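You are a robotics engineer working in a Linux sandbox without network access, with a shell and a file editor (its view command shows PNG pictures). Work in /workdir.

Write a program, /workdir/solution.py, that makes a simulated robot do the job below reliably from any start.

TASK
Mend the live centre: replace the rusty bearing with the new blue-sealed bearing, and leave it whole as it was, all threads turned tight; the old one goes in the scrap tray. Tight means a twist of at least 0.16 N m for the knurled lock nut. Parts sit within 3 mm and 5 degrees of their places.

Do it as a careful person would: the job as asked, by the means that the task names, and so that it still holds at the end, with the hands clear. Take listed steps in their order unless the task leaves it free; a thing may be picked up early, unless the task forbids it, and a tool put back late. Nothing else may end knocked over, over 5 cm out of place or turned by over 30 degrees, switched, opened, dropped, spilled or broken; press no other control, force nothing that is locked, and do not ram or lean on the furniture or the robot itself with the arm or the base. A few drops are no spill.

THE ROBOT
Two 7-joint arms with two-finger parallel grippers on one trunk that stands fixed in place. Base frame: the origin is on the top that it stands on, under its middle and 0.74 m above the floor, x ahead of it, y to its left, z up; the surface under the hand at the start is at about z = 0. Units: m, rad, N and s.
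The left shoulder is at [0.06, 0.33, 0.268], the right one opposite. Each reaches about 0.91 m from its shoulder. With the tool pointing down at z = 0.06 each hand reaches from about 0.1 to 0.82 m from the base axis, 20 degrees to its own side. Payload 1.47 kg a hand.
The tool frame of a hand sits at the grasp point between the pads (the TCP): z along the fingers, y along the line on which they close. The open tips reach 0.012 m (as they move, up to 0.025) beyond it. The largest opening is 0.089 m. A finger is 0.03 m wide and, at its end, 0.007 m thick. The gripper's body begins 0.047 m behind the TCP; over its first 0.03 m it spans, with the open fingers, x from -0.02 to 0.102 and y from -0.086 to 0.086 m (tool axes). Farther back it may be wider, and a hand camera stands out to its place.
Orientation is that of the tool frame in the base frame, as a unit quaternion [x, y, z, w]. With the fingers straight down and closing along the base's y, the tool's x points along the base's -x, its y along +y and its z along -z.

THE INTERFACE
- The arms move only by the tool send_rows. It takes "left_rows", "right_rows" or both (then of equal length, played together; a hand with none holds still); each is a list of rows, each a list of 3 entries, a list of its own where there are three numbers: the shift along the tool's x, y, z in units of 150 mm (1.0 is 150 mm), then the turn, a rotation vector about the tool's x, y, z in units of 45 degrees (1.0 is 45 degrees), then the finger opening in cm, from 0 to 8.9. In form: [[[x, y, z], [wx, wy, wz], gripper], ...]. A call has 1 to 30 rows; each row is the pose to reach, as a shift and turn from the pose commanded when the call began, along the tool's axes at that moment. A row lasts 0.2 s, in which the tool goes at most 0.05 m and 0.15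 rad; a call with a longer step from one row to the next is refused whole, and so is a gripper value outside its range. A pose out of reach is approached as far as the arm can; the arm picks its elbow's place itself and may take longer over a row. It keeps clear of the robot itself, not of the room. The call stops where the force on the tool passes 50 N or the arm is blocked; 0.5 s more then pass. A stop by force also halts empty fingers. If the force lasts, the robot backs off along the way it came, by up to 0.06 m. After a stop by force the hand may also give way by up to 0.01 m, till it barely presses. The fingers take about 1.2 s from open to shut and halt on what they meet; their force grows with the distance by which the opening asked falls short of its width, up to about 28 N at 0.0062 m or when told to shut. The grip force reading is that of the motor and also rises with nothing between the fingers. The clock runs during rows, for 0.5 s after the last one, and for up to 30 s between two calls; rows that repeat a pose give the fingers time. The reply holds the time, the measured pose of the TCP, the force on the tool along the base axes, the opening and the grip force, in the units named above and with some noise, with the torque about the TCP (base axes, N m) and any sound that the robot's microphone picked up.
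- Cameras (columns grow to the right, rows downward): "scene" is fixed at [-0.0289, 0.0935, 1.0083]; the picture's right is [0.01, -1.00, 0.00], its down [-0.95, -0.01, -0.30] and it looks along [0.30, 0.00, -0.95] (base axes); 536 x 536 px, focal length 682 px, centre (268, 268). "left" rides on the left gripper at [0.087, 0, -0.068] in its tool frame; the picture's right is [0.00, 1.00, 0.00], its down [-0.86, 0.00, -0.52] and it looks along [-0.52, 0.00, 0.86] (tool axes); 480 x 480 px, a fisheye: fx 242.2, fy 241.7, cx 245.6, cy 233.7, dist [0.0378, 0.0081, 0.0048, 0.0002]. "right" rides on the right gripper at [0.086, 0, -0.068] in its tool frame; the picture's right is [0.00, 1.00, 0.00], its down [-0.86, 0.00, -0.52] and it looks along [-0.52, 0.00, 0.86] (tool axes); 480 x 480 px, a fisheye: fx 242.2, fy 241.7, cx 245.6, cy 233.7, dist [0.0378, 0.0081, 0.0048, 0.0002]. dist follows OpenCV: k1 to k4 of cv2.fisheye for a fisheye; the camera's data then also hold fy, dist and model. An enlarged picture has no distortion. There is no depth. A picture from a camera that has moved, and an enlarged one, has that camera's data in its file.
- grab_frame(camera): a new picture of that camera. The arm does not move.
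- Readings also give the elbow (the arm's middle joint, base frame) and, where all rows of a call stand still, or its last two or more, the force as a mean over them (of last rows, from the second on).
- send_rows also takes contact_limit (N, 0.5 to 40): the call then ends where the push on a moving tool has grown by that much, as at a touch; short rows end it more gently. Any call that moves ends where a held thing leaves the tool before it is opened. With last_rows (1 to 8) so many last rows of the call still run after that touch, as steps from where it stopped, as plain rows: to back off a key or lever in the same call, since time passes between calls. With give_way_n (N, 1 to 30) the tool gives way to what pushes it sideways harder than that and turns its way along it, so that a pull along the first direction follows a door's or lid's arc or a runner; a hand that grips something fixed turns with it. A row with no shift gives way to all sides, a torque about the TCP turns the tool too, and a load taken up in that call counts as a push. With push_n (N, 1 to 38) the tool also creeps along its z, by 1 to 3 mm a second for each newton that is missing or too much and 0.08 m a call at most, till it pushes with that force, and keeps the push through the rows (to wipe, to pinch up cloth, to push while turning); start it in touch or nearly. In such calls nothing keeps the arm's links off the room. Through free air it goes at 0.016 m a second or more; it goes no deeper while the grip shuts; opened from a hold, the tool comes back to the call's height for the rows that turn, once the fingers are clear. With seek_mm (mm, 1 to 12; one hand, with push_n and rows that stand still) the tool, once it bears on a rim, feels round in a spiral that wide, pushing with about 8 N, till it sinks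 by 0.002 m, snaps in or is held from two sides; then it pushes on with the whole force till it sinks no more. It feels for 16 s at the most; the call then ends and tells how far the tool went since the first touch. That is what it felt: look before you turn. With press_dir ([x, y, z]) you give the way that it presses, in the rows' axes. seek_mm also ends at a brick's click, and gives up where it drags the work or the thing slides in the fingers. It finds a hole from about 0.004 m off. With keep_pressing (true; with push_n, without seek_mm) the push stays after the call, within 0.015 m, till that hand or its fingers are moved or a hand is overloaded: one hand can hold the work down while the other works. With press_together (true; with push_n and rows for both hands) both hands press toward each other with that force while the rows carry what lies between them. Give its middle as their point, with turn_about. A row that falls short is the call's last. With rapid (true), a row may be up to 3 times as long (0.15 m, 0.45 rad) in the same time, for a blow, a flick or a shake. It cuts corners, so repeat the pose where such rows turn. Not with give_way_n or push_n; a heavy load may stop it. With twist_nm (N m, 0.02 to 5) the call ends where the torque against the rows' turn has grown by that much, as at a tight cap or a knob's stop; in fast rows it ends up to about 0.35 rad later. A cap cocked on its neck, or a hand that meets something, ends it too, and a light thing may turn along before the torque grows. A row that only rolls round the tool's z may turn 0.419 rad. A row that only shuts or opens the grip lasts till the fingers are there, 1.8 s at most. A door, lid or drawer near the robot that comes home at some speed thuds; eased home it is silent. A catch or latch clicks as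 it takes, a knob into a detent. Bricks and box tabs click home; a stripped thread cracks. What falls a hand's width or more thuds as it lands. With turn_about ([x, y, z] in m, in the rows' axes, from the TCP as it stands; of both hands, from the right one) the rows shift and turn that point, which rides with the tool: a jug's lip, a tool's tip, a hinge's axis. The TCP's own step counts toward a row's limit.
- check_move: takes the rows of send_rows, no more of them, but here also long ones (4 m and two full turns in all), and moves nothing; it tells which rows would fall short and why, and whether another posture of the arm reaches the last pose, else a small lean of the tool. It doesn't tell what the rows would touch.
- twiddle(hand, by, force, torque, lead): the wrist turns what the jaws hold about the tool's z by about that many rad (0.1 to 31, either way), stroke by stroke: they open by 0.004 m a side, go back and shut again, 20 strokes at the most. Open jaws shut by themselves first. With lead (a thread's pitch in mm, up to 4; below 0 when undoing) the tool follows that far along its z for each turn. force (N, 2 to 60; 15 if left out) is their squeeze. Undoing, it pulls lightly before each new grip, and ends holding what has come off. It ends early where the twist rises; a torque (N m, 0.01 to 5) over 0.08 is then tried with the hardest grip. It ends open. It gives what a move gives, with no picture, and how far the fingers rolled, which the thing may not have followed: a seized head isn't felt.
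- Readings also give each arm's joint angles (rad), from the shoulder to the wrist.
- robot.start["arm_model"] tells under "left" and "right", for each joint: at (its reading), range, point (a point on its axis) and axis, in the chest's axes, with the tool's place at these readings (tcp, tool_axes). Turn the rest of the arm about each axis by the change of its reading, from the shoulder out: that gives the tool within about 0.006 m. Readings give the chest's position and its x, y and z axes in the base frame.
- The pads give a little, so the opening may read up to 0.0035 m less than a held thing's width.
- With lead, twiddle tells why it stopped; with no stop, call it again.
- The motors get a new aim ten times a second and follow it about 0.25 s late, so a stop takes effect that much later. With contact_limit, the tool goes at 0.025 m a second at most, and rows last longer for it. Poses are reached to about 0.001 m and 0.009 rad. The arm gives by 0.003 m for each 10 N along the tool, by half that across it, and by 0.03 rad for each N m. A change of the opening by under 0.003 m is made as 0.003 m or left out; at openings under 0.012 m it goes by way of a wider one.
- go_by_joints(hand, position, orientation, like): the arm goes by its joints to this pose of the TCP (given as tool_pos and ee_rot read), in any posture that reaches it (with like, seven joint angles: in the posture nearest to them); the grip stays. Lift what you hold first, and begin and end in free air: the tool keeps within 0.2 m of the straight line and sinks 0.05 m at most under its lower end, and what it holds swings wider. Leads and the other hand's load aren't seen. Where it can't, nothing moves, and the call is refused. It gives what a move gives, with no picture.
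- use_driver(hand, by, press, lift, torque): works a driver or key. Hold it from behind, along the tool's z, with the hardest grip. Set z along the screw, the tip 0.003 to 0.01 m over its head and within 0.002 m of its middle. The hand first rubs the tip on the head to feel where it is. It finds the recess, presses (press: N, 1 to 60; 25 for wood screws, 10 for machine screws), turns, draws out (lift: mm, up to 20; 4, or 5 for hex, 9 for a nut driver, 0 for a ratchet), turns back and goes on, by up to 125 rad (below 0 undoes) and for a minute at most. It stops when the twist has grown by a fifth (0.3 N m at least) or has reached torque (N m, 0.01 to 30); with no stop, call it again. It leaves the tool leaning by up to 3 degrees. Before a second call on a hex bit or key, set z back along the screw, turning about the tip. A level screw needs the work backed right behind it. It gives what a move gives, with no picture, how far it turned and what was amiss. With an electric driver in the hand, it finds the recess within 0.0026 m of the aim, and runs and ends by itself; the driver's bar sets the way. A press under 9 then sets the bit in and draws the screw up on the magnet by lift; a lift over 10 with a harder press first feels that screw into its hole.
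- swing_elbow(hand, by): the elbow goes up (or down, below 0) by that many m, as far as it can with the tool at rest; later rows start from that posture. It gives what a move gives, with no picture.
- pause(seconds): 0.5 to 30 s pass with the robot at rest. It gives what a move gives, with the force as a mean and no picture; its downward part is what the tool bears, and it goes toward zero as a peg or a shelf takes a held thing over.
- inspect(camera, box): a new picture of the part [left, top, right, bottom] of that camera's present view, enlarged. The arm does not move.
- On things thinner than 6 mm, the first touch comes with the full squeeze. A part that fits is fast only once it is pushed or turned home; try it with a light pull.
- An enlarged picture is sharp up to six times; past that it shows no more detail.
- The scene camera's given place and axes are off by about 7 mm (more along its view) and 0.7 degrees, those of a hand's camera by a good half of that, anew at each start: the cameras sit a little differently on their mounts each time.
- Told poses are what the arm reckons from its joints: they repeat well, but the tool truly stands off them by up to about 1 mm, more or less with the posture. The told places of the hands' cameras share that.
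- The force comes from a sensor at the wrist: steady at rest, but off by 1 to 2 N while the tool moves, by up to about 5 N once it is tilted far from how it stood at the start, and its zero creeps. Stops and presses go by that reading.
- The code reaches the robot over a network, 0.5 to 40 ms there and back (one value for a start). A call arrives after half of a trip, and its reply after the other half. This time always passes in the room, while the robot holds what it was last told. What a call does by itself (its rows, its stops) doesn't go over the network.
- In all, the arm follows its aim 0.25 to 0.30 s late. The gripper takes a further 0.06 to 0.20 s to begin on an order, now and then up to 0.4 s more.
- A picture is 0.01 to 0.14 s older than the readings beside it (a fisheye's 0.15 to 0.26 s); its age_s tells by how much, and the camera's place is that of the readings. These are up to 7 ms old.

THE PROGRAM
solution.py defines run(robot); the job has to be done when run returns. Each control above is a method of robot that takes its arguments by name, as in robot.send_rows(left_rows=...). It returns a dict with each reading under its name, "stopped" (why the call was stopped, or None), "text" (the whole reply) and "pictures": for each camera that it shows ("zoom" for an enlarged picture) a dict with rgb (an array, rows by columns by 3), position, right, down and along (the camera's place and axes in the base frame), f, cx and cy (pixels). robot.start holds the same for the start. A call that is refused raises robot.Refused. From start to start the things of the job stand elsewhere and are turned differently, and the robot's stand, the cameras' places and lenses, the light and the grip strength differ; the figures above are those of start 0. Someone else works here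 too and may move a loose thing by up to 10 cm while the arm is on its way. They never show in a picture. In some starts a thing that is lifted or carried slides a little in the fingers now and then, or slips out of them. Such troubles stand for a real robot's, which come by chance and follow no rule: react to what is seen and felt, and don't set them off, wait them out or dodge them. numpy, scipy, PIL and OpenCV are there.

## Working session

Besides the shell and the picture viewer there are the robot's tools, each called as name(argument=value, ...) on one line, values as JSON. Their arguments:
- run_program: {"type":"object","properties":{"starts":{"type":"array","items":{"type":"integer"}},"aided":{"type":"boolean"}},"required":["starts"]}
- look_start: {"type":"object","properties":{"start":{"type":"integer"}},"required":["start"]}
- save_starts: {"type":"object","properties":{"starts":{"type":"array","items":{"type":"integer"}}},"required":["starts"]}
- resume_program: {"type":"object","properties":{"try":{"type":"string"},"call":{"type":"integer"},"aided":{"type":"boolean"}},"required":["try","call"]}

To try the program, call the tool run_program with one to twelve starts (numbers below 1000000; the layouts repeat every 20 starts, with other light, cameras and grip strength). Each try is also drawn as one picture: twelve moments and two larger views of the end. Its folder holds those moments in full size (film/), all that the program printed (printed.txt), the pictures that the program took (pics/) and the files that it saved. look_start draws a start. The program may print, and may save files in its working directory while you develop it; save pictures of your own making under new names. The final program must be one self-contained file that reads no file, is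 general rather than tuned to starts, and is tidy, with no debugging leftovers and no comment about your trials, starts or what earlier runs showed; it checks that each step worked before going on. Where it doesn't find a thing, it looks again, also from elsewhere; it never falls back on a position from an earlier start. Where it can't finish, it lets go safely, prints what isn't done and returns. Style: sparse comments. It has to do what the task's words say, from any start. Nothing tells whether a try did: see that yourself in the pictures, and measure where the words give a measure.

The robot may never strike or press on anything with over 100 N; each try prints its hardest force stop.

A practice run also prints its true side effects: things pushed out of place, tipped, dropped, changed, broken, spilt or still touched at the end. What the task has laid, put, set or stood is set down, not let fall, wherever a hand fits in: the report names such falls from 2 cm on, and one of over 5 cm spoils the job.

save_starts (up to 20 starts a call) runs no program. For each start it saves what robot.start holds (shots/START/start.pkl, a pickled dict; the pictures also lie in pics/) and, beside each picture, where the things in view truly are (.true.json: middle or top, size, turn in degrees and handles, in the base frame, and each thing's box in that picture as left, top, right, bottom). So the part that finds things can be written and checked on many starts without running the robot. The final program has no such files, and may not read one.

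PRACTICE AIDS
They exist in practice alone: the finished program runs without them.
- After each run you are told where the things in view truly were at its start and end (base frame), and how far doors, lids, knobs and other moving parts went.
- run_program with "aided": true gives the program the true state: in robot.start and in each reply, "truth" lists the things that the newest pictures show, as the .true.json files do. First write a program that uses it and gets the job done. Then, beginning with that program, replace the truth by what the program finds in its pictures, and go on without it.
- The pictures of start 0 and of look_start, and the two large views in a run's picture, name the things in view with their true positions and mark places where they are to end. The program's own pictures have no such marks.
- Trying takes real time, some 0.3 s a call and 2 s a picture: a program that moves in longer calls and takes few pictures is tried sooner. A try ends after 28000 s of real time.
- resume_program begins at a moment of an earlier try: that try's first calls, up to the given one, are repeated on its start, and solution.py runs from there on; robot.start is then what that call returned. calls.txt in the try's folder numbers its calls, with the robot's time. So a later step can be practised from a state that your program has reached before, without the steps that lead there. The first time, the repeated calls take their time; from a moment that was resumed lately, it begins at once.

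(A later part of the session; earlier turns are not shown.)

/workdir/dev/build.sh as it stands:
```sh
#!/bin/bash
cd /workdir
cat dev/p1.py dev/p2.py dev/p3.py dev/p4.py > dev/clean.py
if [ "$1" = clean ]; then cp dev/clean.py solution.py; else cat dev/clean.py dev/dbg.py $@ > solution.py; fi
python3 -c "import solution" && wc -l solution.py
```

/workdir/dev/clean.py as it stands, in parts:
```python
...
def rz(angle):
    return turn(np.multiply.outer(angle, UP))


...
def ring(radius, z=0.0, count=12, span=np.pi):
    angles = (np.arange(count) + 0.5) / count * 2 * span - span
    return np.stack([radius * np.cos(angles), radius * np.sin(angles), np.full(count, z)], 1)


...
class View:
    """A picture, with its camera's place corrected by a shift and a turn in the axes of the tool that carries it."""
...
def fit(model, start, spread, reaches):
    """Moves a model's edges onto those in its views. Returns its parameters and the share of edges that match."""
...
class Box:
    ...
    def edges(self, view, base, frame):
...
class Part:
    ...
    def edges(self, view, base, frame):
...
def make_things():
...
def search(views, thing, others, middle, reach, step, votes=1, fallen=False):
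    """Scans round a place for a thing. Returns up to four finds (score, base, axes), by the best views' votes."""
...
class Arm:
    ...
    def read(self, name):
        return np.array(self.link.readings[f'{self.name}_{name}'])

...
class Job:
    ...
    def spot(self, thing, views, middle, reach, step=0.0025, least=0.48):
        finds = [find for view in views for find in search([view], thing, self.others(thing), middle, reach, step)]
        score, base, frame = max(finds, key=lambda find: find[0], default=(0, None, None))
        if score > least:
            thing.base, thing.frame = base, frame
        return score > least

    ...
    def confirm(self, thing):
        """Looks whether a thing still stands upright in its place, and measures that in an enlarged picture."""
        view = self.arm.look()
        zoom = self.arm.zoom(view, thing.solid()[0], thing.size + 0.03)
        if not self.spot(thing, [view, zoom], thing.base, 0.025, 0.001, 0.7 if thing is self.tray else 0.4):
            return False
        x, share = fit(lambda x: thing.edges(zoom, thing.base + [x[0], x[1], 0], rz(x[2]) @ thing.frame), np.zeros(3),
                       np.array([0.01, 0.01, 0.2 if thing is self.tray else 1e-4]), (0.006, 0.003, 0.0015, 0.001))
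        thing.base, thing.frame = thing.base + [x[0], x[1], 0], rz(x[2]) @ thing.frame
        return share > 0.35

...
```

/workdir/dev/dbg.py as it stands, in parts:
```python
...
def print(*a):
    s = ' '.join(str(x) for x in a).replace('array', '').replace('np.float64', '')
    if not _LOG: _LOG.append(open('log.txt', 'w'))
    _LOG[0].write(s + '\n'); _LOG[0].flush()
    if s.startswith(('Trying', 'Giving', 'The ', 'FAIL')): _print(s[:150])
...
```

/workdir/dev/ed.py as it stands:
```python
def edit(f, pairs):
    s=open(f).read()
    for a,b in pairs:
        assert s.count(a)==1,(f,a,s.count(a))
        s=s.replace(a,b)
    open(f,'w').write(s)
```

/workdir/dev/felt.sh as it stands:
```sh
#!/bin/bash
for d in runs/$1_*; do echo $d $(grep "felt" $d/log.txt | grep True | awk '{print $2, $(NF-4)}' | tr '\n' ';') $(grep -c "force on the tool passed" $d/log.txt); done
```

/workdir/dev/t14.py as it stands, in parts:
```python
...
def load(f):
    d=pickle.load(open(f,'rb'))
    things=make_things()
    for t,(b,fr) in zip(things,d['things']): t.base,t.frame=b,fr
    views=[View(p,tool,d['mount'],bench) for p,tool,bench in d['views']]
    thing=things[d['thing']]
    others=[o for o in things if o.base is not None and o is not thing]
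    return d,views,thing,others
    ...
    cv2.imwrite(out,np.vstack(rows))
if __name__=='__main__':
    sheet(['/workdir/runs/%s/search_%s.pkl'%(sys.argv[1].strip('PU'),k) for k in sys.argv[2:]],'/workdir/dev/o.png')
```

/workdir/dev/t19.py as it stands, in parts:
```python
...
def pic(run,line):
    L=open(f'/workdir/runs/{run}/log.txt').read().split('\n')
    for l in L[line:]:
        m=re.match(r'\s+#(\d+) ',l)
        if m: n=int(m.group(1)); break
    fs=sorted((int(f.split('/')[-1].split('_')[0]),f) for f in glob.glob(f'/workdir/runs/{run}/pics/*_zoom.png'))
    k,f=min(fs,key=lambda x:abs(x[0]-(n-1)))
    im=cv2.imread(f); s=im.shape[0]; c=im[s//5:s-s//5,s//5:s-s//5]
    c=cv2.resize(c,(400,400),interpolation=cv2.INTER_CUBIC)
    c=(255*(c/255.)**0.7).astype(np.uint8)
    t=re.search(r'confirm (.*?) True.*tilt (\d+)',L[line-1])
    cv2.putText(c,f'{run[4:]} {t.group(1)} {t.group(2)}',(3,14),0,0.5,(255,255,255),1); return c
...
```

View /workdir/dev/tmp_a.png

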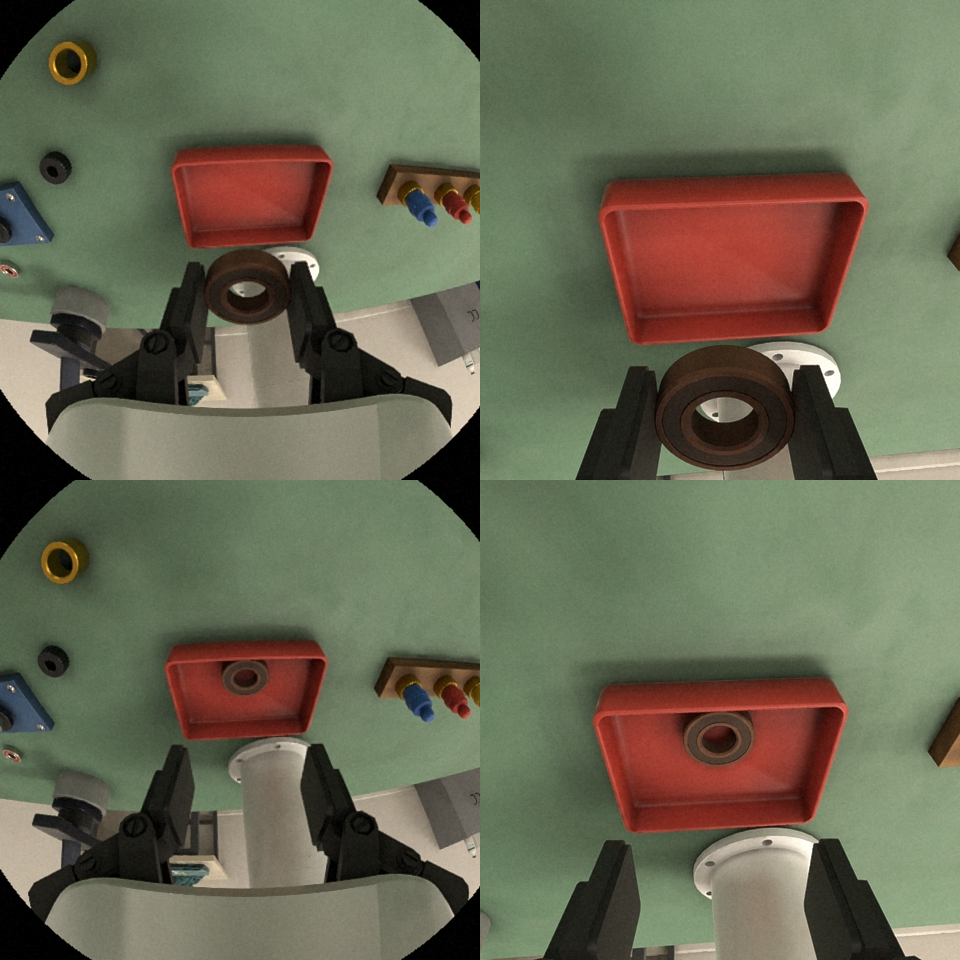

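```bash
cd /workdir; cat > dev/t31.py <<'E'
import sys,glob,json,re
sys.path.insert(0,'/workdir/dev')
from clean import *
from multiprocessing import Pool
np.set_printoptions(precision=4,suppress=True)
TR={0:(.26,-.14,-90),2:(.21,.21,-90),5:(.21,-.29,-90),8:(.21,-.39,-90),14:(.354,-.269,-45)}
L={**{k:0 for k in (0,1,3,4,11,13,16,18)},**{k:2 for k in (2,7,9,10,15,17,19)},5:5,6:5,8:8,12:8,14:14}
SCHED=[(0.006,0.003,0.0015,0.001),(0.012,0.006,0.003,0.0015,0.001),(0.018,0.012,0.006,0.003,0.001),(0.025,0.012,0.006,0.003,0.0015)]
def job(d):
    out=[]
    x,y,a=TR[L[int(d.split('start')[1])%20]]
    tray=make_things()[1]
    for f in sorted(glob.glob(d+'/pics/*_zoom.png')):
        if int(f.split('/')[-1].split('_')[0])<100: continue
        rgb=cv2.imread(f)[...,::-1]
        if ((rgb[...,0]>1.8*rgb[...,1].astype(float))&(rgb[...,0]>80)).mean()<0.08: continue
        pic=dict(json.load(open(f[:-4]+'.json')),rgb=rgb)
        z=View(pic)
        b0,f0=np.array([x,y,0]),rz(np.radians(a))
        m=lambda b,fr:(lambda x: tray.edges(z,b+[x[0],x[1],0],rz(x[2])@fr))
        xr,sh=fit(m(b0,f0),np.zeros(3),np.array([.01,.01,.2]),SCHED[1])
        if sh<0.4: continue
        ref=b0+[xr[0],xr[1],0]
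        finds=search([z],tray,[],ref,0.025,0.001)
        if not finds: continue
        row=[np.linalg.norm(finds[0][1]-ref)]
        rng=np.random.default_rng(0)
        for s in SCHED:
            xx,sh=fit(m(*finds[0][1:]),np.zeros(3),np.array([.01,.01,.2]),s)
            row.append(np.linalg.norm(finds[0][1]+[xx[0],xx[1],0]-ref))
        for s in SCHED:
            e=[]
            for o in ring(0.018,count=6):
                xx,sh=fit(m(ref+o,rz(0.09)@f0),np.zeros(3),np.array([.01,.01,.2]),s)
                e.append(np.linalg.norm(o+[xx[0],xx[1],0])>0.003)
            row.append(np.mean(e)/1000)
        out.append((f,row))
        if len(out)==2: break
    return out
if __name__=='__main__':
    R=[r for o in Pool(4).map(job,sorted(glob.glob('runs/04[456]_*')+glob.glob('runs/052_*'))) for r in o]
    A=np.array([r for _,r in R])*1000
    print(len(A),'mean',A.mean(0),'max',A.max(0))
    for (f,r) in R:
        if max(r[1:5])>0.002: print(f,np.round(np.array(r)*1000,1))
E
time python dev/t31.py
```

```text
91 mean [6.1026 1.8671 0.866  0.5407 0.6262 0.9945 0.4652 0.0788 0.0641] max [21.2742 21.2163 21.2126 21.1972 21.2511  1.      1.      0.8333  0.8333]
runs/044_start300/pics/171_zoom.png [2.4 2.6 0.  0.  0.  1.  0.3 0.  0. ]
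runs/044_start305/pics/174_zoom.png [21.3 21.2 21.2 21.2 21.3  1.   0.5  0.   0. ]
runs/044_start308/pics/173_zoom.png [4.  4.2 0.  0.1 0.  1.  0.5 0.  0. ]
runs/044_start312/pics/170_zoom.png [17.1  5.1  4.3  0.   0.   1.   0.3  0.   0. ]
runs/044_start312/pics/179_zoom.png [13.1  4.9  0.   0.   0.1  1.   0.5  0.   0. ]
runs/044_start314/pics/236_zoom.png [8.1 5.4 0.  0.  5.5 1.  0.7 0.5 0.3]
runs/044_start314/pics/245_zoom.png [5.  3.7 3.6 0.  0.  1.  0.7 0.3 0.3]
runs/044_start318/pics/169_zoom.png [7.5 5.9 0.  0.  0.  1.  0.8 0.5 0.3]
runs/045_start310/pics/162_zoom.png [3.5 4.2 0.  0.  0.  1.  0.8 0.7 0. ]
runs/045_start310/pics/171_zoom.png [3.5 4.7 0.  0.  0.  1.  1.  0.5 0.3]
runs/045_start313/pics/249_zoom.png [7.  4.7 0.  0.  0.  1.  0.2 0.  0. ]
runs/045_start319/pics/163_zoom.png [13.5  5.2  0.   0.   0.   1.   0.7  0.   0. ]
runs/045_start319/pics/172_zoom.png [14.   5.2  5.2  0.   0.   1.   0.5  0.   0. ]
runs/045_start321/pics/164_zoom.png [5.  2.4 0.  0.  0.  1.  0.3 0.  0. ]
runs/045_start321/pics/173_zoom.png [4.3 2.3 0.  0.5 0.2 1.  0.3 0.  0. ]
runs/045_start325/pics/167_zoom.png [10.6  5.4  0.   0.1  0.   1.   0.5  0.   0. ]
runs/045_start334/pics/180_zoom.png [5.5 7.1 7.2 0.2 0.1 1.  0.8 0.5 0.5]
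runs/046_start320/pics/169_zoom.png [8.  4.4 4.4 4.4 4.4 1.  1.  0.7 0.5]
runs/046_start326/pics/166_zoom.png [7.6 5.3 3.9 3.9 3.8 1.  0.8 0.5 0.7]
runs/046_start326/pics/175_zoom.png [5.6 5.1 4.4 0.2 4.2 1.  0.8 0.7 0.7]
runs/046_start327/pics/170_zoom.png [15.4  3.8  0.   0.1  0.   1.   0.3  0.   0. ]
runs/046_start327/pics/179_zoom.png [12.9  3.8  0.   0.1  0.   1.   0.2  0.   0. ]
runs/052_start365/pics/169_zoom.png [14.1  3.8  0.   0.   0.   1.   0.3  0.   0. ]
runs/052_start366/pics/163_zoom.png [6.2 8.1 7.2 0.1 0.1 1.  0.8 0.  0. ]
runs/052_start366/pics/172_zoom.png [7.1 7.8 0.2 0.2 0.  1.  0.8 0.  0. ]
runs/052_start367/pics/172_zoom.png [2.8 3.6 0.  0.1 0.  1.  0.5 0.  0. ]
runs/052_start367/pics/181_zoom.png [6.4 3.  0.  0.1 0.  1.  0.2 0.  0. ]
runs/052_start368/pics/231_zoom.png [8.9 6.3 6.3 6.3 6.3 1.  0.7 0.8 0.8]
runs/052_start378/pics/182_zoom.png [4.2 2.7 0.  0.  2.4 1.  0.3 0.  0. ]
runs/052_start379/pics/164_zoom.png [17.1  4.9  0.   0.1  0.1  1.   0.2  0.   0. ]
runs/052_start379/pics/173_zoom.png [13.1  4.4  0.   0.   0.1  1.   0.3  0.   0. ]
real	0m45.375s
user	1m27.324s
sys	0m1.030s
```

```bash
cd /workdir; python -c "
import cv2,numpy as np
ims=[cv2.resize(cv2.imread(f),(400,400)) for f in ('runs/044_start305/pics/174_zoom.png','runs/046_start320/pics/169_zoom.png','runs/052_start368/pics/231_zoom.png')]
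cv2.imwrite('dev/tmp_a.png',np.hstack(ims))"; grep -n -A3 "score scrap" runs/044_start305/log.txt | head -12; grep -i "rusty\|tray" runs/044_start305/printed.txt
```

```text
297:   score scrap tray ['0.90', '0.54', '0.44', '0.38']
298:   score scrap tray ['0.90', '0.55', '0.44', '0.36']
299-   share 0.99
300-   confirm scrap tray True 
301-      #323 459.1 send1 p=[0.2671, -0.2741, 0.1478] yaw=179 tilt=25.6 F=[0.3, -1.1, -0.6] Tz=-0.060 w=0.0416  
--
307:   score scrap tray ['1.00', '0.60', '0.54', '0.46']
308:   score scrap tray ['1.00', '0.61', '0.43', '0.39']
309-   share 1.00
310-   confirm scrap tray True 
311->> fit_on blue bearing t=467 #330
Trying again: the rusty bearing has slipped out.
Trying again: the fingers have not closed on the rusty bearing as they should.
Trying again: the rusty bearing has slipped out.
```

View /workdir/dev/tmp_a.png

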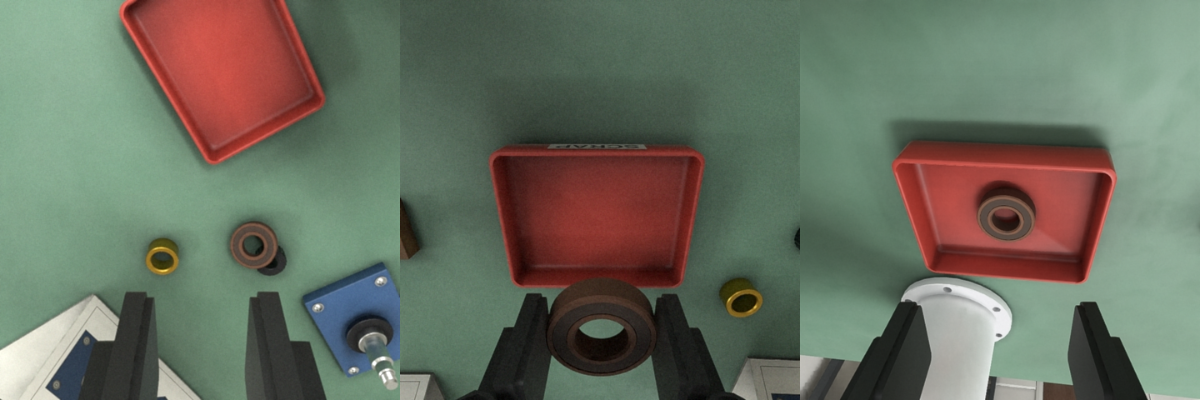

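```bash
cd /workdir; python - <<'E'
exec(open('dev/ed.py').read())
edit('dev/p4.py',[
("""        if not self.spot(thing, [view, zoom], thing.base, 0.025, 0.001, 0.7 if thing is self.tray else 0.4):
            return False
""","""        least, twist, wide = (0.7, 0.2, (0.018, 0.012)) if thing is self.tray else (0.4, 1e-4, ())
        if not self.spot(thing, [view, zoom], thing.base, 0.025, 0.001, least):
            return False
"""),
("np.array([0.01, 0.01, 0.2 if thing is self.tray else 1e-4]), (0.006, 0.003, 0.0015, 0.001))","np.array([0.01, 0.01, twist]), (*wide, 0.006, 0.003, 0.0015, 0.001))"),
])
E
dev/build.sh; awk 'length>122{print FILENAME": "FNR": "length}' dev/clean.py; python -m pyflakes dev/clean.py 2>&1 | head
```

```text
1546 solution.py
dev/clean.py: 708: 124
dev/clean.py: 823: 124
dev/clean.py: 897: 123
python3.13: No module named pyflakes
```

run_program(starts=[380,383,385,386,388,389,390,391,392,394,395,397])

```text
start 380: the program ran to its end; ended at 596 s after 324 calls; force stops 0; side effects: none; picture: runs/053_start380/film.png
truly, at the start (base frame, m): blue-sealed bearing middle [0.338, 0.219, 0.006], turned 20.0 degrees; cone head middle [0.26, 0.16, 0.076], turned -90.0 degrees; centre scrap top [0.26, -0.14, 0.004], turned -90.0 degrees; leaflet middle [0.524, 0.22, 0.133], turned -93.0 degrees; scrap tray middle [0.26, -0.14, 0.014], turned -90.0 degrees
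truly, at the end (base frame, m): blue-sealed bearing middle [0.26, 0.16, 0.042], turned 20.0 degrees; cone head middle [0.26, 0.16, 0.076], turned -135.0 degrees; rusty bearing middle [0.261, -0.14, 0.01], turned -111.0 degrees; centre scrap top [0.26, -0.14, 0.004], turned -90.0 degrees; leaflet middle [0.524, 0.22, 0.133], turned -93.0 degrees; scrap tray middle [0.26, -0.14, 0.014], turned -90.0 degrees
The lock nut has taken 0.41 N m.
The live centre is mended.

start 383: the program ran to its end; ended at 586 s after 326 calls; force stops 0; side effects: none; picture: runs/053_start383/film.png
truly, at the start (base frame, m): blue-sealed bearing middle [0.393, 0.158, 0.006], turned -57.0 degrees; cone head middle [0.26, 0.16, 0.076], turned -90.0 degrees; centre scrap top [0.26, -0.14, 0.004], turned -90.0 degrees; leaflet middle [0.581, 0.134, 0.133], turned -90.0 degrees
truly, at the end (base frame, m): blue-sealed bearing middle [0.26, 0.16, 0.042], turned -56.0 degrees; brass spacer middle [0.26, 0.16, 0.057], turned -113.0 degrees; red-sealed bearing middle [0.26, 0.16, 0.072], turned -135.0 degrees; cone head middle [0.26, 0.159, 0.076], turned -112.0 degrees; knurled lock nut middle [0.26, 0.16, 0.084], turned -26.0 degrees; rusty bearing middle [0.261, -0.14, 0.01], turned -90.0 degrees; centre scrap top [0.26, -0.14, 0.004], turned -90.0 degrees; leaflet middle [0.581, 0.134, 0.133], turned -90.0 degrees; scrap tray middle [0.26, -0.14, 0.014], turned -90.0 degrees
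The lock nut has taken 0.42 N m.
The live centre is mended.

start 385: the program ran to its end; ended at 692 s after 399 calls; force stops 0; side effects: none; picture: runs/053_start385/film.png
truly, at the start (base frame, m): blue-sealed bearing middle [0.102, 0.205, 0.006], turned 125.0 degrees; cone head middle [0.21, 0.01, 0.076], turned -90.0 degrees; centre scrap top [0.21, -0.29, 0.004], turned -90.0 degrees; leaflet middle [0.508, 0.06, 0.133], turned -85.0 degrees; scrap tray middle [0.21, -0.29, 0.014], turned -90.0 degrees
truly, at the end (base frame, m): blue-sealed bearing middle [0.21, 0.01, 0.042], turned -146.0 degrees; cone head middle [0.21, 0.01, 0.076], turned -90.0 degrees; rusty bearing middle [0.212, -0.289, 0.01], turned 179.0 degrees; centre scrap top [0.21, -0.29, 0.004], turned -90.0 degrees; leaflet middle [0.508, 0.06, 0.133], turned -85.0 degrees; scrap tray middle [0.21, -0.29, 0.014], turned -90.0 degrees
Trying again: the fingers have not closed on the red bearing as they should.
The lock nut has taken 0.47 N m.
The live centre is mended.

start 386: the program ran to its end; ended at 576 s after 319 calls; force stops 0; side effects: none; picture: runs/053_start386/film.png
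truly, at the start (base frame, m): blue-sealed bearing middle [0.3, 0.215, 0.006], turned 130.0 degrees; cone head middle [0.21, 0.01, 0.076], turned -90.0 degrees; centre scrap top [0.21, -0.29, 0.004], turned -90.0 degrees; leaflet middle [0.532, 0.034, 0.133], turned -97.0 degrees; scrap tray middle [0.21, -0.29, 0.014], turned -90.0 degrees
truly, at the end (base frame, m): blue-sealed bearing middle [0.21, 0.01, 0.042], turned 40.0 degrees; brass spacer middle [0.21, 0.01, 0.057], turned -68.0 degrees; red-sealed bearing middle [0.21, 0.01, 0.072], turned -135.0 degrees; cone head middle [0.211, 0.01, 0.076], turned -90.0 degrees; knurled lock nut middle [0.21, 0.01, 0.084], turned -1.0 degrees; rusty bearing middle [0.209, -0.286, 0.01], turned -158.0 degrees; centre scrap top [0.21, -0.284, 0.004], turned -90.0 degrees; leaflet middle [0.532, 0.034, 0.133], turned -97.0 degrees; scrap tray middle [0.21, -0.284, 0.014], turned -90.0 degrees
The lock nut has taken 0.33 N m.
The live centre is mended.

start 388: the program ran to its end; ended at 697 s after 393 calls; force stops 0; side effects: none; picture: runs/053_start388/film.png
truly, at the start (base frame, m): blue-sealed bearing middle [0.163, 0.048, 0.006], turned -150.0 degrees; cone head middle [0.21, -0.09, 0.076], turned -90.0 degrees; centre scrap top [0.21, -0.39, 0.004], turned -90.0 degrees; leaflet middle [0.475, -0.079, 0.133], turned -106.0 degrees; blue valve middle [0.22, -0.56, 0.038], turned -90.0 degrees; red valve middle [0.22, -0.62, 0.038], turned -90.0 degrees; valve block middle [0.22, -0.62, 0.008], turned -90.0 degrees; yellow valve middle [0.22, -0.68, 0.038], turned -90.0 degrees; scrap tray middle [0.21, -0.39, 0.014], turned -90.0 degrees; leaflet middle [0.489, -0.78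, 0.133], turned -90.0 degrees
truly, at the end (base frame, m): blue-sealed bearing middle [0.21, -0.09, 0.042], turned -173.0 degrees; cone head middle [0.21, -0.09, 0.076], turned -135.0 degrees; rusty bearing middle [0.21, -0.391, 0.01], turned -179.0 degrees; centre scrap top [0.21, -0.39, 0.004], turned -90.0 degrees; leaflet middle [0.475, -0.079, 0.133], turned -106.0 degrees; scrap tray middle [0.21, -0.39, 0.014], turned -90.0 degrees
Trying again: the fingers have not closed on the lock nut as they should.
The lock nut has taken 0.41 N m.
The live centre is mended.

start 389: the program ran to its end; ended at 582 s after 322 calls; force stops 0; side effects: none; picture: runs/053_start389/film.png
truly, at the start (base frame, m): blue-sealed bearing middle [0.028, 0.704, 0.006], turned 102.0 degrees; cone head middle [0.21, 0.51, 0.076], turned -90.0 degrees; centre scrap top [0.21, 0.21, 0.004], turned -90.0 degrees; leaflet middle [0.489, -0.18, 0.133], turned -90.0 degrees; blue valve middle [0.22, 0.04, 0.038], turned -90.0 degrees; red valve middle [0.22, -0.02, 0.038], turned -90.0 degrees; yellow valve middle [0.22, -0.08, 0.038], turned -90.0 degrees; valve block middle [0.22, -0.02, 0.008], turned -90.0 degrees
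truly, at the end (base frame, m): cone head middle [0.21, 0.51, 0.076], turned -135.0 degrees; rusty bearing middle [0.211, 0.21, 0.01], turned 112.0 degrees; centre scrap top [0.21, 0.21, 0.004], turned -90.0 degrees; leaflet middle [0.382, 0.495, 0.133], turned -90.0 degrees; scrap tray middle [0.21, 0.21, 0.014], turned -90.0 degrees; leaflet middle [0.489, -0.18, 0.133], turned -90.0 degrees
The lock nut has taken 0.40 N m.
The live centre is mended.

start 390: the program ran to its end; ended at 891 s after 508 calls; force stops 0; side effects: none; picture: runs/053_start390/film.png
truly, at the start (base frame, m): blue-sealed bearing middle [0.169, 0.684, 0.006], turned -178.0 degrees; cone head middle [0.21, 0.51, 0.076], turned -90.0 degrees; centre scrap top [0.21, 0.21, 0.004], turned -90.0 degrees; leaflet middle [0.406, 0.448, 0.133], turned -82.0 degrees; leaflet middle [0.489, -0.18, 0.133], turned -90.0 degrees; blue valve middle [0.22, 0.04, 0.038], turned -90.0 degrees; red valve middle [0.22, -0.02, 0.038], turned -90.0 degrees; yellow valve middle [0.22, -0.08, 0.038], turned -90.0 degrees; valve block middle [0.22, -0.02, 0.008], turned -90.0 degrees; scrap tray middle [0.21, 0.21, 0.014], turned -90.0 degrees
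truly, at the end (base frame, m): blue-sealed bearing middle [0.21, 0.51, 0.042], turned 137.0 degrees; brass spacer middle [0.21, 0.51, 0.057], turned -43.0 degrees; red-sealed bearing middle [0.21, 0.51, 0.072], turned -135.0 degrees; cone head middle [0.209, 0.51, 0.076], turned -21.0 degrees; knurled lock nut middle [0.21, 0.51, 0.084], turned 115.0 degrees; rusty bearing middle [0.211, 0.208, 0.01], turned -129.0 degrees; centre scrap top [0.21, 0.21, 0.004], turned -90.0 degrees; leaflet middle [0.406, 0.448, 0.133], turned -82.0 degrees; scrap tray middle [0.21, 0.21, 0.014], turned -90.0 degrees; leaflet middle [0.489, -0.18, 0.133], turned -90.0 degrees
Trying again: the lock nut has slipped out.
Trying again: the lock nut has slipped out.
Trying again: the lock nut has slipped out.
The lock nut has taken 0.33 N m.
The live centre is mended.

start 391: the program ran to its end; ended at 598 s after 336 calls; force stops 0; side effects: none; picture: runs/053_start391/film.png
truly, at the start (base frame, m): blue-sealed bearing middle [0.302, 0.372, 0.006], turned 137.0 degrees; cone head middle [0.26, 0.16, 0.076], turned -90.0 degrees; centre scrap top [0.26, -0.14, 0.004], turned -90.0 degrees; leaflet middle [0.513, 0.044, 0.133], turned -80.0 degrees; scrap tray middle [0.26, -0.14, 0.014], turned -90.0 degrees
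truly, at the end (base frame, m): cone head middle [0.261, 0.16, 0.076], turned -45.0 degrees; rusty bearing middle [0.259, -0.14, 0.01], turned -135.0 degrees; centre scrap top [0.26, -0.14, 0.004], turned -90.0 degrees; leaflet middle [0.513, 0.044, 0.133], turned -80.0 degrees; scrap tray middle [0.26, -0.14, 0.014], turned -90.0 degrees; leaflet middle [0.539, -0.53, 0.133], turned -90.0 degrees
The lock nut has taken 0.38 N m.
The live centre is mended.

start 392: the program ran to its end; ended at 614 s after 338 calls; force stops 0; side effects: none; picture: runs/053_start392/film.png
truly, at the start (base frame, m): blue-sealed bearing middle [0.186, 0.07, 0.006], turned 159.0 degrees; cone head middle [0.21, -0.09, 0.076], turned -90.0 degrees; centre scrap top [0.21, -0.39, 0.004], turned -90.0 degrees; blue valve middle [0.22, -0.56, 0.038], turned -90.0 degrees; red valve middle [0.22, -0.62, 0.038], turned -90.0 degrees; leaflet middle [0.474, -0.064, 0.133], turned -106.0 degrees; yellow valve middle [0.22, -0.68, 0.038], turned -90.0 degrees; valve block middle [0.22, -0.62, 0.008], turned -90.0 degrees; leaflet middle [0.489, -0.78, 0.133], turned -90.0 degrees; scrap tray middle [0.21, -0.39, 0.014], turned -90.0 degrees
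truly, at the end (base frame, m): blue-sealed bearing middle [0.21, -0.09, 0.042], turned 136.0 degrees; cone head middle [0.21, -0.089, 0.076], turned -158.0 degrees; rusty bearing middle [0.214, -0.391, 0.01], turned 1.0 degrees; centre scrap top [0.21, -0.39, 0.004], turned -90.0 degrees; leaflet middle [0.474, -0.064, 0.133], turned -106.0 degrees; scrap tray middle [0.21, -0.39, 0.014], turned -90.0 degrees
The lock nut has taken 0.43 N m.
The live centre is mended.

start 394: the program ran to its end; ended at 1018 s after 668 calls; force stops 0; side effects: none; picture: runs/053_start394/film.png
truly, at the start (base frame, m): blue-sealed bearing middle [0.044, 0.141, 0.006], turned 24.0 degrees; cone head middle [0.141, -0.057, 0.076], turned -45.0 degrees; centre scrap top [0.354, -0.269, 0.004], turned -45.0 degrees; blue valve middle [0.481, -0.382, 0.038], turned -45.0 degrees; red valve middle [0.523, -0.424, 0.038], turned -45.0 degrees; leaflet middle [0.355, 0.022, 0.133], turned -35.0 degrees; yellow valve middle [0.566, -0.466, 0.038], turned -45.0 degrees; valve block middle [0.523, -0.424, 0.008], turned -45.0 degrees; scrap tray middle [0.354, -0.269, 0.014], turned -45.0 degrees
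truly, at the end (base frame, m): blue-sealed bearing middle [0.141, -0.057, 0.042], turned -8.0 degrees; cone head middle [0.142, -0.056, 0.076], turned -23.0 degrees; rusty bearing middle [0.353, -0.268, 0.01], turned 163.0 degrees; centre scrap top [0.354, -0.269, 0.004], turned -45.0 degrees; leaflet middle [0.355, 0.022, 0.133], turned -35.0 degrees; scrap tray middle [0.354, -0.269, 0.014], turned -45.0 degrees
Trying again: the blue bearing has slipped out.
Trying again: the fingers have not closed on the blue bearing as they should.
Trying again: the blue bearing has slipped out.
The lock nut has taken 0.42 N m.
The live centre is mended.

start 395: the program ran to its end; ended at 599 s after 326 calls; force stops 0; side effects: none; picture: runs/053_start395/film.png
truly, at the start (base frame, m): blue-sealed bearing middle [0.075, 0.729, 0.006], turned -80.0 degrees; cone head middle [0.21, 0.51, 0.076], turned -90.0 degrees; centre scrap top [0.21, 0.21, 0.004], turned -90.0 degrees; leaflet middle [0.489, -0.18, 0.133], turned -90.0 degrees; blue valve middle [0.22, 0.04, 0.038], turned -90.0 degrees; red valve middle [0.22, -0.02, 0.038], turned -90.0 degrees; yellow valve middle [0.22, -0.08, 0.038], turned -90.0 degrees; valve block middle [0.22, -0.02, 0.008], turned -90.0 degrees
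truly, at the end (base frame, m): blue-sealed bearing middle [0.21, 0.51, 0.042], turned 77.0 degrees; brass spacer middle [0.21, 0.51, 0.057], turned 22.0 degrees; red-sealed bearing middle [0.21, 0.51, 0.072], turned -158.0 degrees; cone head middle [0.21, 0.51, 0.076], turned -90.0 degrees; knurled lock nut middle [0.21, 0.51, 0.084], turned 15.0 degrees; rusty bearing middle [0.212, 0.209, 0.01], turned -91.0 degrees; centre scrap top [0.21, 0.21, 0.004], turned -90.0 degrees; leaflet middle [0.382, 0.425, 0.133], turned -89.0 degrees; scrap tray middle [0.21, 0.21, 0.014], turned -90.0 degrees; leaflet middle [0.489, -0.18, 0.133], turned -90.0 degrees
The lock nut has taken 0.33 N m.
The live centre is mended.

start 397: the program ran to its end; ended at 611 s after 336 calls; force stops 0; side effects: none; picture: runs/053_start397/film.png
truly, at the start (base frame, m): blue-sealed bearing middle [0.049, 0.665, 0.006], turned -160.0 degrees; cone head middle [0.21, 0.51, 0.076], turned -90.0 degrees; centre scrap top [0.21, 0.21, 0.004], turned -90.0 degrees; leaflet middle [0.434, 0.438, 0.133], turned -78.0 degrees; blue valve middle [0.22, 0.04, 0.038], turned -90.0 degrees; red valve middle [0.22, -0.02, 0.038], turned -90.0 degrees; yellow valve middle [0.22, -0.08, 0.038], turned -90.0 degrees; leaflet middle [0.489, -0.18, 0.133], turned -90.0 degrees; valve block middle [0.22, -0.02, 0.008], turned -90.0 degrees; scrap tray middle [0.21, 0.21, 0.014], turned -90.0 degrees
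truly, at the end (base frame, m): cone head middle [0.21, 0.509, 0.076], turned -135.0 degrees; rusty bearing middle [0.209, 0.209, 0.01], turned -157.0 degrees; centre scrap top [0.21, 0.209, 0.004], turned -90.0 degrees; leaflet middle [0.434, 0.438, 0.133], turned -78.0 degrees; scrap tray middle [0.21, 0.209, 0.014], turned -90.0 degrees; leaflet middle [0.489, -0.18, 0.133], turned -90.0 degrees
The lock nut has taken 0.36 N m.
The live centre is mended.
```

```bash
cd /workdir; dev/felt.sh 053; for s in 385 388; do grep -B12 -A0 "have not closed" runs/053_start$s/log.txt | cut -c1-200; grep "examine" runs/053_start$s/log.txt; done; for s in 390 394; do echo == $s; grep -E "^>>|Trying|examine|felt" runs/053_start$s/log.txt | cut -c1-160 | grep -A12 -B2 Trying | head -70; done
```

```text
runs/053_start380 blue -0.4;spacer -0.5;red -0.5;lock -0.2;cone -1.0; 0
runs/053_start383 blue 0.5;spacer 0.6;red 0.7;lock 0.7;cone 0.3; 0
runs/053_start385 blue 0.4;spacer 0.2;red 0.5;lock 1.0;cone 0.4; 0
runs/053_start386 blue 0.2;spacer 0.1;red 0.2;lock 0.8;cone -0.7; 0
runs/053_start388 blue -0.1;spacer 0.0;red 0.1;lock 0.3;cone -0.1; 0
runs/053_start389 blue 0.4;spacer 0.1;red -0.0;lock 0.6;cone -0.3; 0
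runs/053_start390 blue 0.2;spacer 0.5;red 0.2;lock 0.4;lock 0.9;cone 0.5; 0
runs/053_start391 blue 0.1;spacer 0.3;red -0.0;lock 0.6;cone 0.6; 0
runs/053_start392 blue -0.0;spacer 0.0;red 0.1;lock 0.4;cone 0.9; 0
runs/053_start394 blue 0.2;spacer 0.3;red 0.3;lock 0.5;cone -0.3; 0
runs/053_start395 blue 0.8;spacer 0.7;red 0.7;lock 1.0;cone 0.5; 0
runs/053_start397 blue 0.6;spacer 0.5;red 0.4;lock 0.9;cone -0.4; 0
      #214 403.1 send1 p=[0.21, 0.0108, 0.1557] yaw=-22 tilt=0.1 F=[0.1, 0.0, -0.2] Tz=0.020 w=0.0528  
      #215 405.1 go_b p=[0.1072, 0.0895, 0.1376] yaw=23 tilt=0.1 F=[0.3, -0.2, -0.2] Tz=0.030 w=0.0528  
   hover right [0.1074 0.0896 0.1379] strain 0.00 q [ 1.225 -0.033  0.232  2.358  0.012  0.815  1.054]
   score red bearing ['1.00']
   score red bearing ['1.00']
   share 0.85
   confirm red bearing True 
      #219 406.6 send1 p=[0.1067, 0.0905, 0.1377] yaw=22 tilt=0.1 F=[0.2, 0.2, 0.0] Tz=0.020 w=0.0528  
   hover right [0.1065 0.0908 0.1379] strain 0.00 q [ 1.225 -0.03   0.234  2.354  0.012  0.815  1.058]
      #221 410.0 send14 p=[0.1068, 0.0907, 0.0722] yaw=22 tilt=0.2 F=[0.0, 0.1, -0.1] Tz=0.020 w=0.0528 {'contact_limit': 10} 
      #222 413.8 send16 p=[0.1064, 0.091, 0.0259] yaw=22 tilt=0.2 F=[0.1, 0.2, 0.2] Tz=0.030 w=0.0528 {'contact_limit': 5} 
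      #223 415.5 send2 p=[0.1064, 0.091, 0.0259] yaw=22 tilt=0.2 F=[0.0, 0.2, 0.1] Tz=0.030 w=0.0000  
Trying again: the fingers have not closed on the red bearing as they should.
   examine red bearing True [0.1725 0.1428 0.0055]  [0. 0. 1.]
      #226 412.7 send1 p=[0.2097, -0.0908, 0.1484] yaw=90 tilt=0.3 F=[0.2, 0.2, -0.2] Tz=0.000 w=0.0480  
      #227 415.6 go_b p=[0.1777, 0.1571, 0.14] yaw=68 tilt=0.1 F=[-0.6, 0.3, -0.2] Tz=0.000 w=0.0480  
   hover right [0.1774 0.1578 0.1395] strain 0.00 q [ 1.299  0.208  0.038  2.051 -0.012  0.887  0.164]
   score lock nut ['1.00']
   score lock nut ['0.96']
   share 0.60
   confirm lock nut True 
      #231 418.1 send1 p=[0.1777, 0.157, 0.1399] yaw=68 tilt=0.1 F=[-0.6, 0.3, 0.0] Tz=0.000 w=0.0480  
   hover right [0.1774 0.1575 0.1395] strain 0.00 q [ 1.299  0.208  0.038  2.051 -0.012  0.887  0.164]
      #233 421.5 send14 p=[0.1772, 0.1572, 0.0696] yaw=68 tilt=0.3 F=[0.0, 0.2, 0.4] Tz=0.010 w=0.0480 {'contact_limit': 10} 
      #234 425.1 send15 p=[0.1774, 0.1572, 0.0273] yaw=68 tilt=0.3 F=[-0.3, 0.2, 0.1] Tz=0.000 w=0.0480 {'contact_limit': 5} 
      #235 426.8 send2 p=[0.1774, 0.1573, 0.0275] yaw=68 tilt=0.1 F=[-0.2, 0.2, 0.1] Tz=0.000 w=0.0000  
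Trying again: the fingers have not closed on the lock nut as they should.
   examine lock nut True [0.0834 0.1475 0.0148]  [0. 0. 1.]
== 390
>> unscrew  t=59 #41
>> park lock nut t=179 #94
Trying again: the lock nut has slipped out.
>> recover lock nut t=182 #95
   felt lock nut False -6.1 mm over its seat
>> hunt lock nut t=191 #101
   examine lock nut True [0.2271 0.706  0.0148]  [-0.3827  0.9239  0.    ]
>> put_by lock nut t=246 #152
>> pick_up lock nut t=246 #152
>> park lock nut t=264 #159
>> put_by red bearing t=280 #165
>> pull_off red bearing t=280 #165
>> park red bearing t=293 #173
>> put_by spacer t=310 #181
>> pull_off spacer t=310 #181
--
>> centre lock nut t=522 #309
>> screw_on  t=528 #312
Trying again: the lock nut has slipped out.
>> recover lock nut t=543 #318
   felt lock nut True 0.4 mm over its seat
>> fit_on lock nut t=552 #325
>> unscrew  t=552 #325
>> put_by lock nut t=570 #333
>> park lock nut t=570 #333
>> pick_up lock nut t=585 #339
>> park lock nut t=606 #346
>> pick_up lock nut t=621 #352
Trying again: the lock nut has slipped out.
>> recover lock nut t=637 #359
   felt lock nut False -5.7 mm over its seat
>> hunt lock nut t=648 #366
   examine lock nut True [0.1763 0.7531 0.0065]  [0. 0. 1.]
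>> fit_on lock nut t=688 #402
>> pick_up lock nut t=688 #402
>> centre lock nut t=702 #412
>> screw_on  t=708 #415
   felt lock nut True 0.9 mm over its seat
>> fit_on cone head t=836 #481
>> pick_up cone head t=836 #481
>> centre cone head t=853 #491
== 394
>> pick_up blue bearing t=309 #158
>> centre blue bearing t=329 #170
Trying again: the blue bearing has slipped out.
>> recover blue bearing t=334 #173
>> back_out  t=343 #182
   felt blue bearing False -6.2 mm over its seat
>> hunt blue bearing t=358 #189
   examine blue bearing False [0.0436 0.1417 0.006 ]  
   examine blue bearing False [ 0.1076 -0.0742  0.035 ]  
   examine blue bearing False [ 0.1309 -0.0975  0.035 ]  
   examine blue bearing False [ 0.1456 -0.1122  0.035 ]  
   examine blue bearing False [ 0.1716 -0.0182  0.021 ]  
   examine blue bearing False [ 0.1949 -0.0415  0.021 ]  
   examine blue bearing False [ 0.0968 -0.085   0.0216]  
   examine blue bearing True [0.0484 0.129  0.0128]  [0. 0. 1.]
>> fit_on blue bearing t=562 #393
>> pick_up blue bearing t=562 #393
Trying again: the fingers have not closed on the blue bearing as they should.
>> recover blue bearing t=578 #404
   felt blue bearing False -5.8 mm over its seat
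>> hunt blue bearing t=593 #411
   examine blue bearing True [0.1115 0.1709 0.006 ]  [0. 0. 1.]
>> fit_on blue bearing t=627 #440
>> pick_up blue bearing t=627 #440
>> put_by blue bearing t=645 #451
>> park blue bearing t=645 #451
Trying again: the blue bearing has slipped out.
>> recover blue bearing t=648 #452
   felt blue bearing False -5.5 mm over its seat
>> hunt blue bearing t=662 #459
   examine blue bearing True [0.0267 0.1298 0.006 ]  [0. 0. 1.]
>> fit_on blue bearing t=690 #481
>> pick_up blue bearing t=690 #481
>> centre blue bearing t=706 #491
   felt blue bearing True 0.2 mm over its seat
>> fit_on spacer t=741 #511
>> pick_up spacer t=741 #511
>> centre spacer t=760 #523
   felt spacer True 0.3 mm over its seat
```

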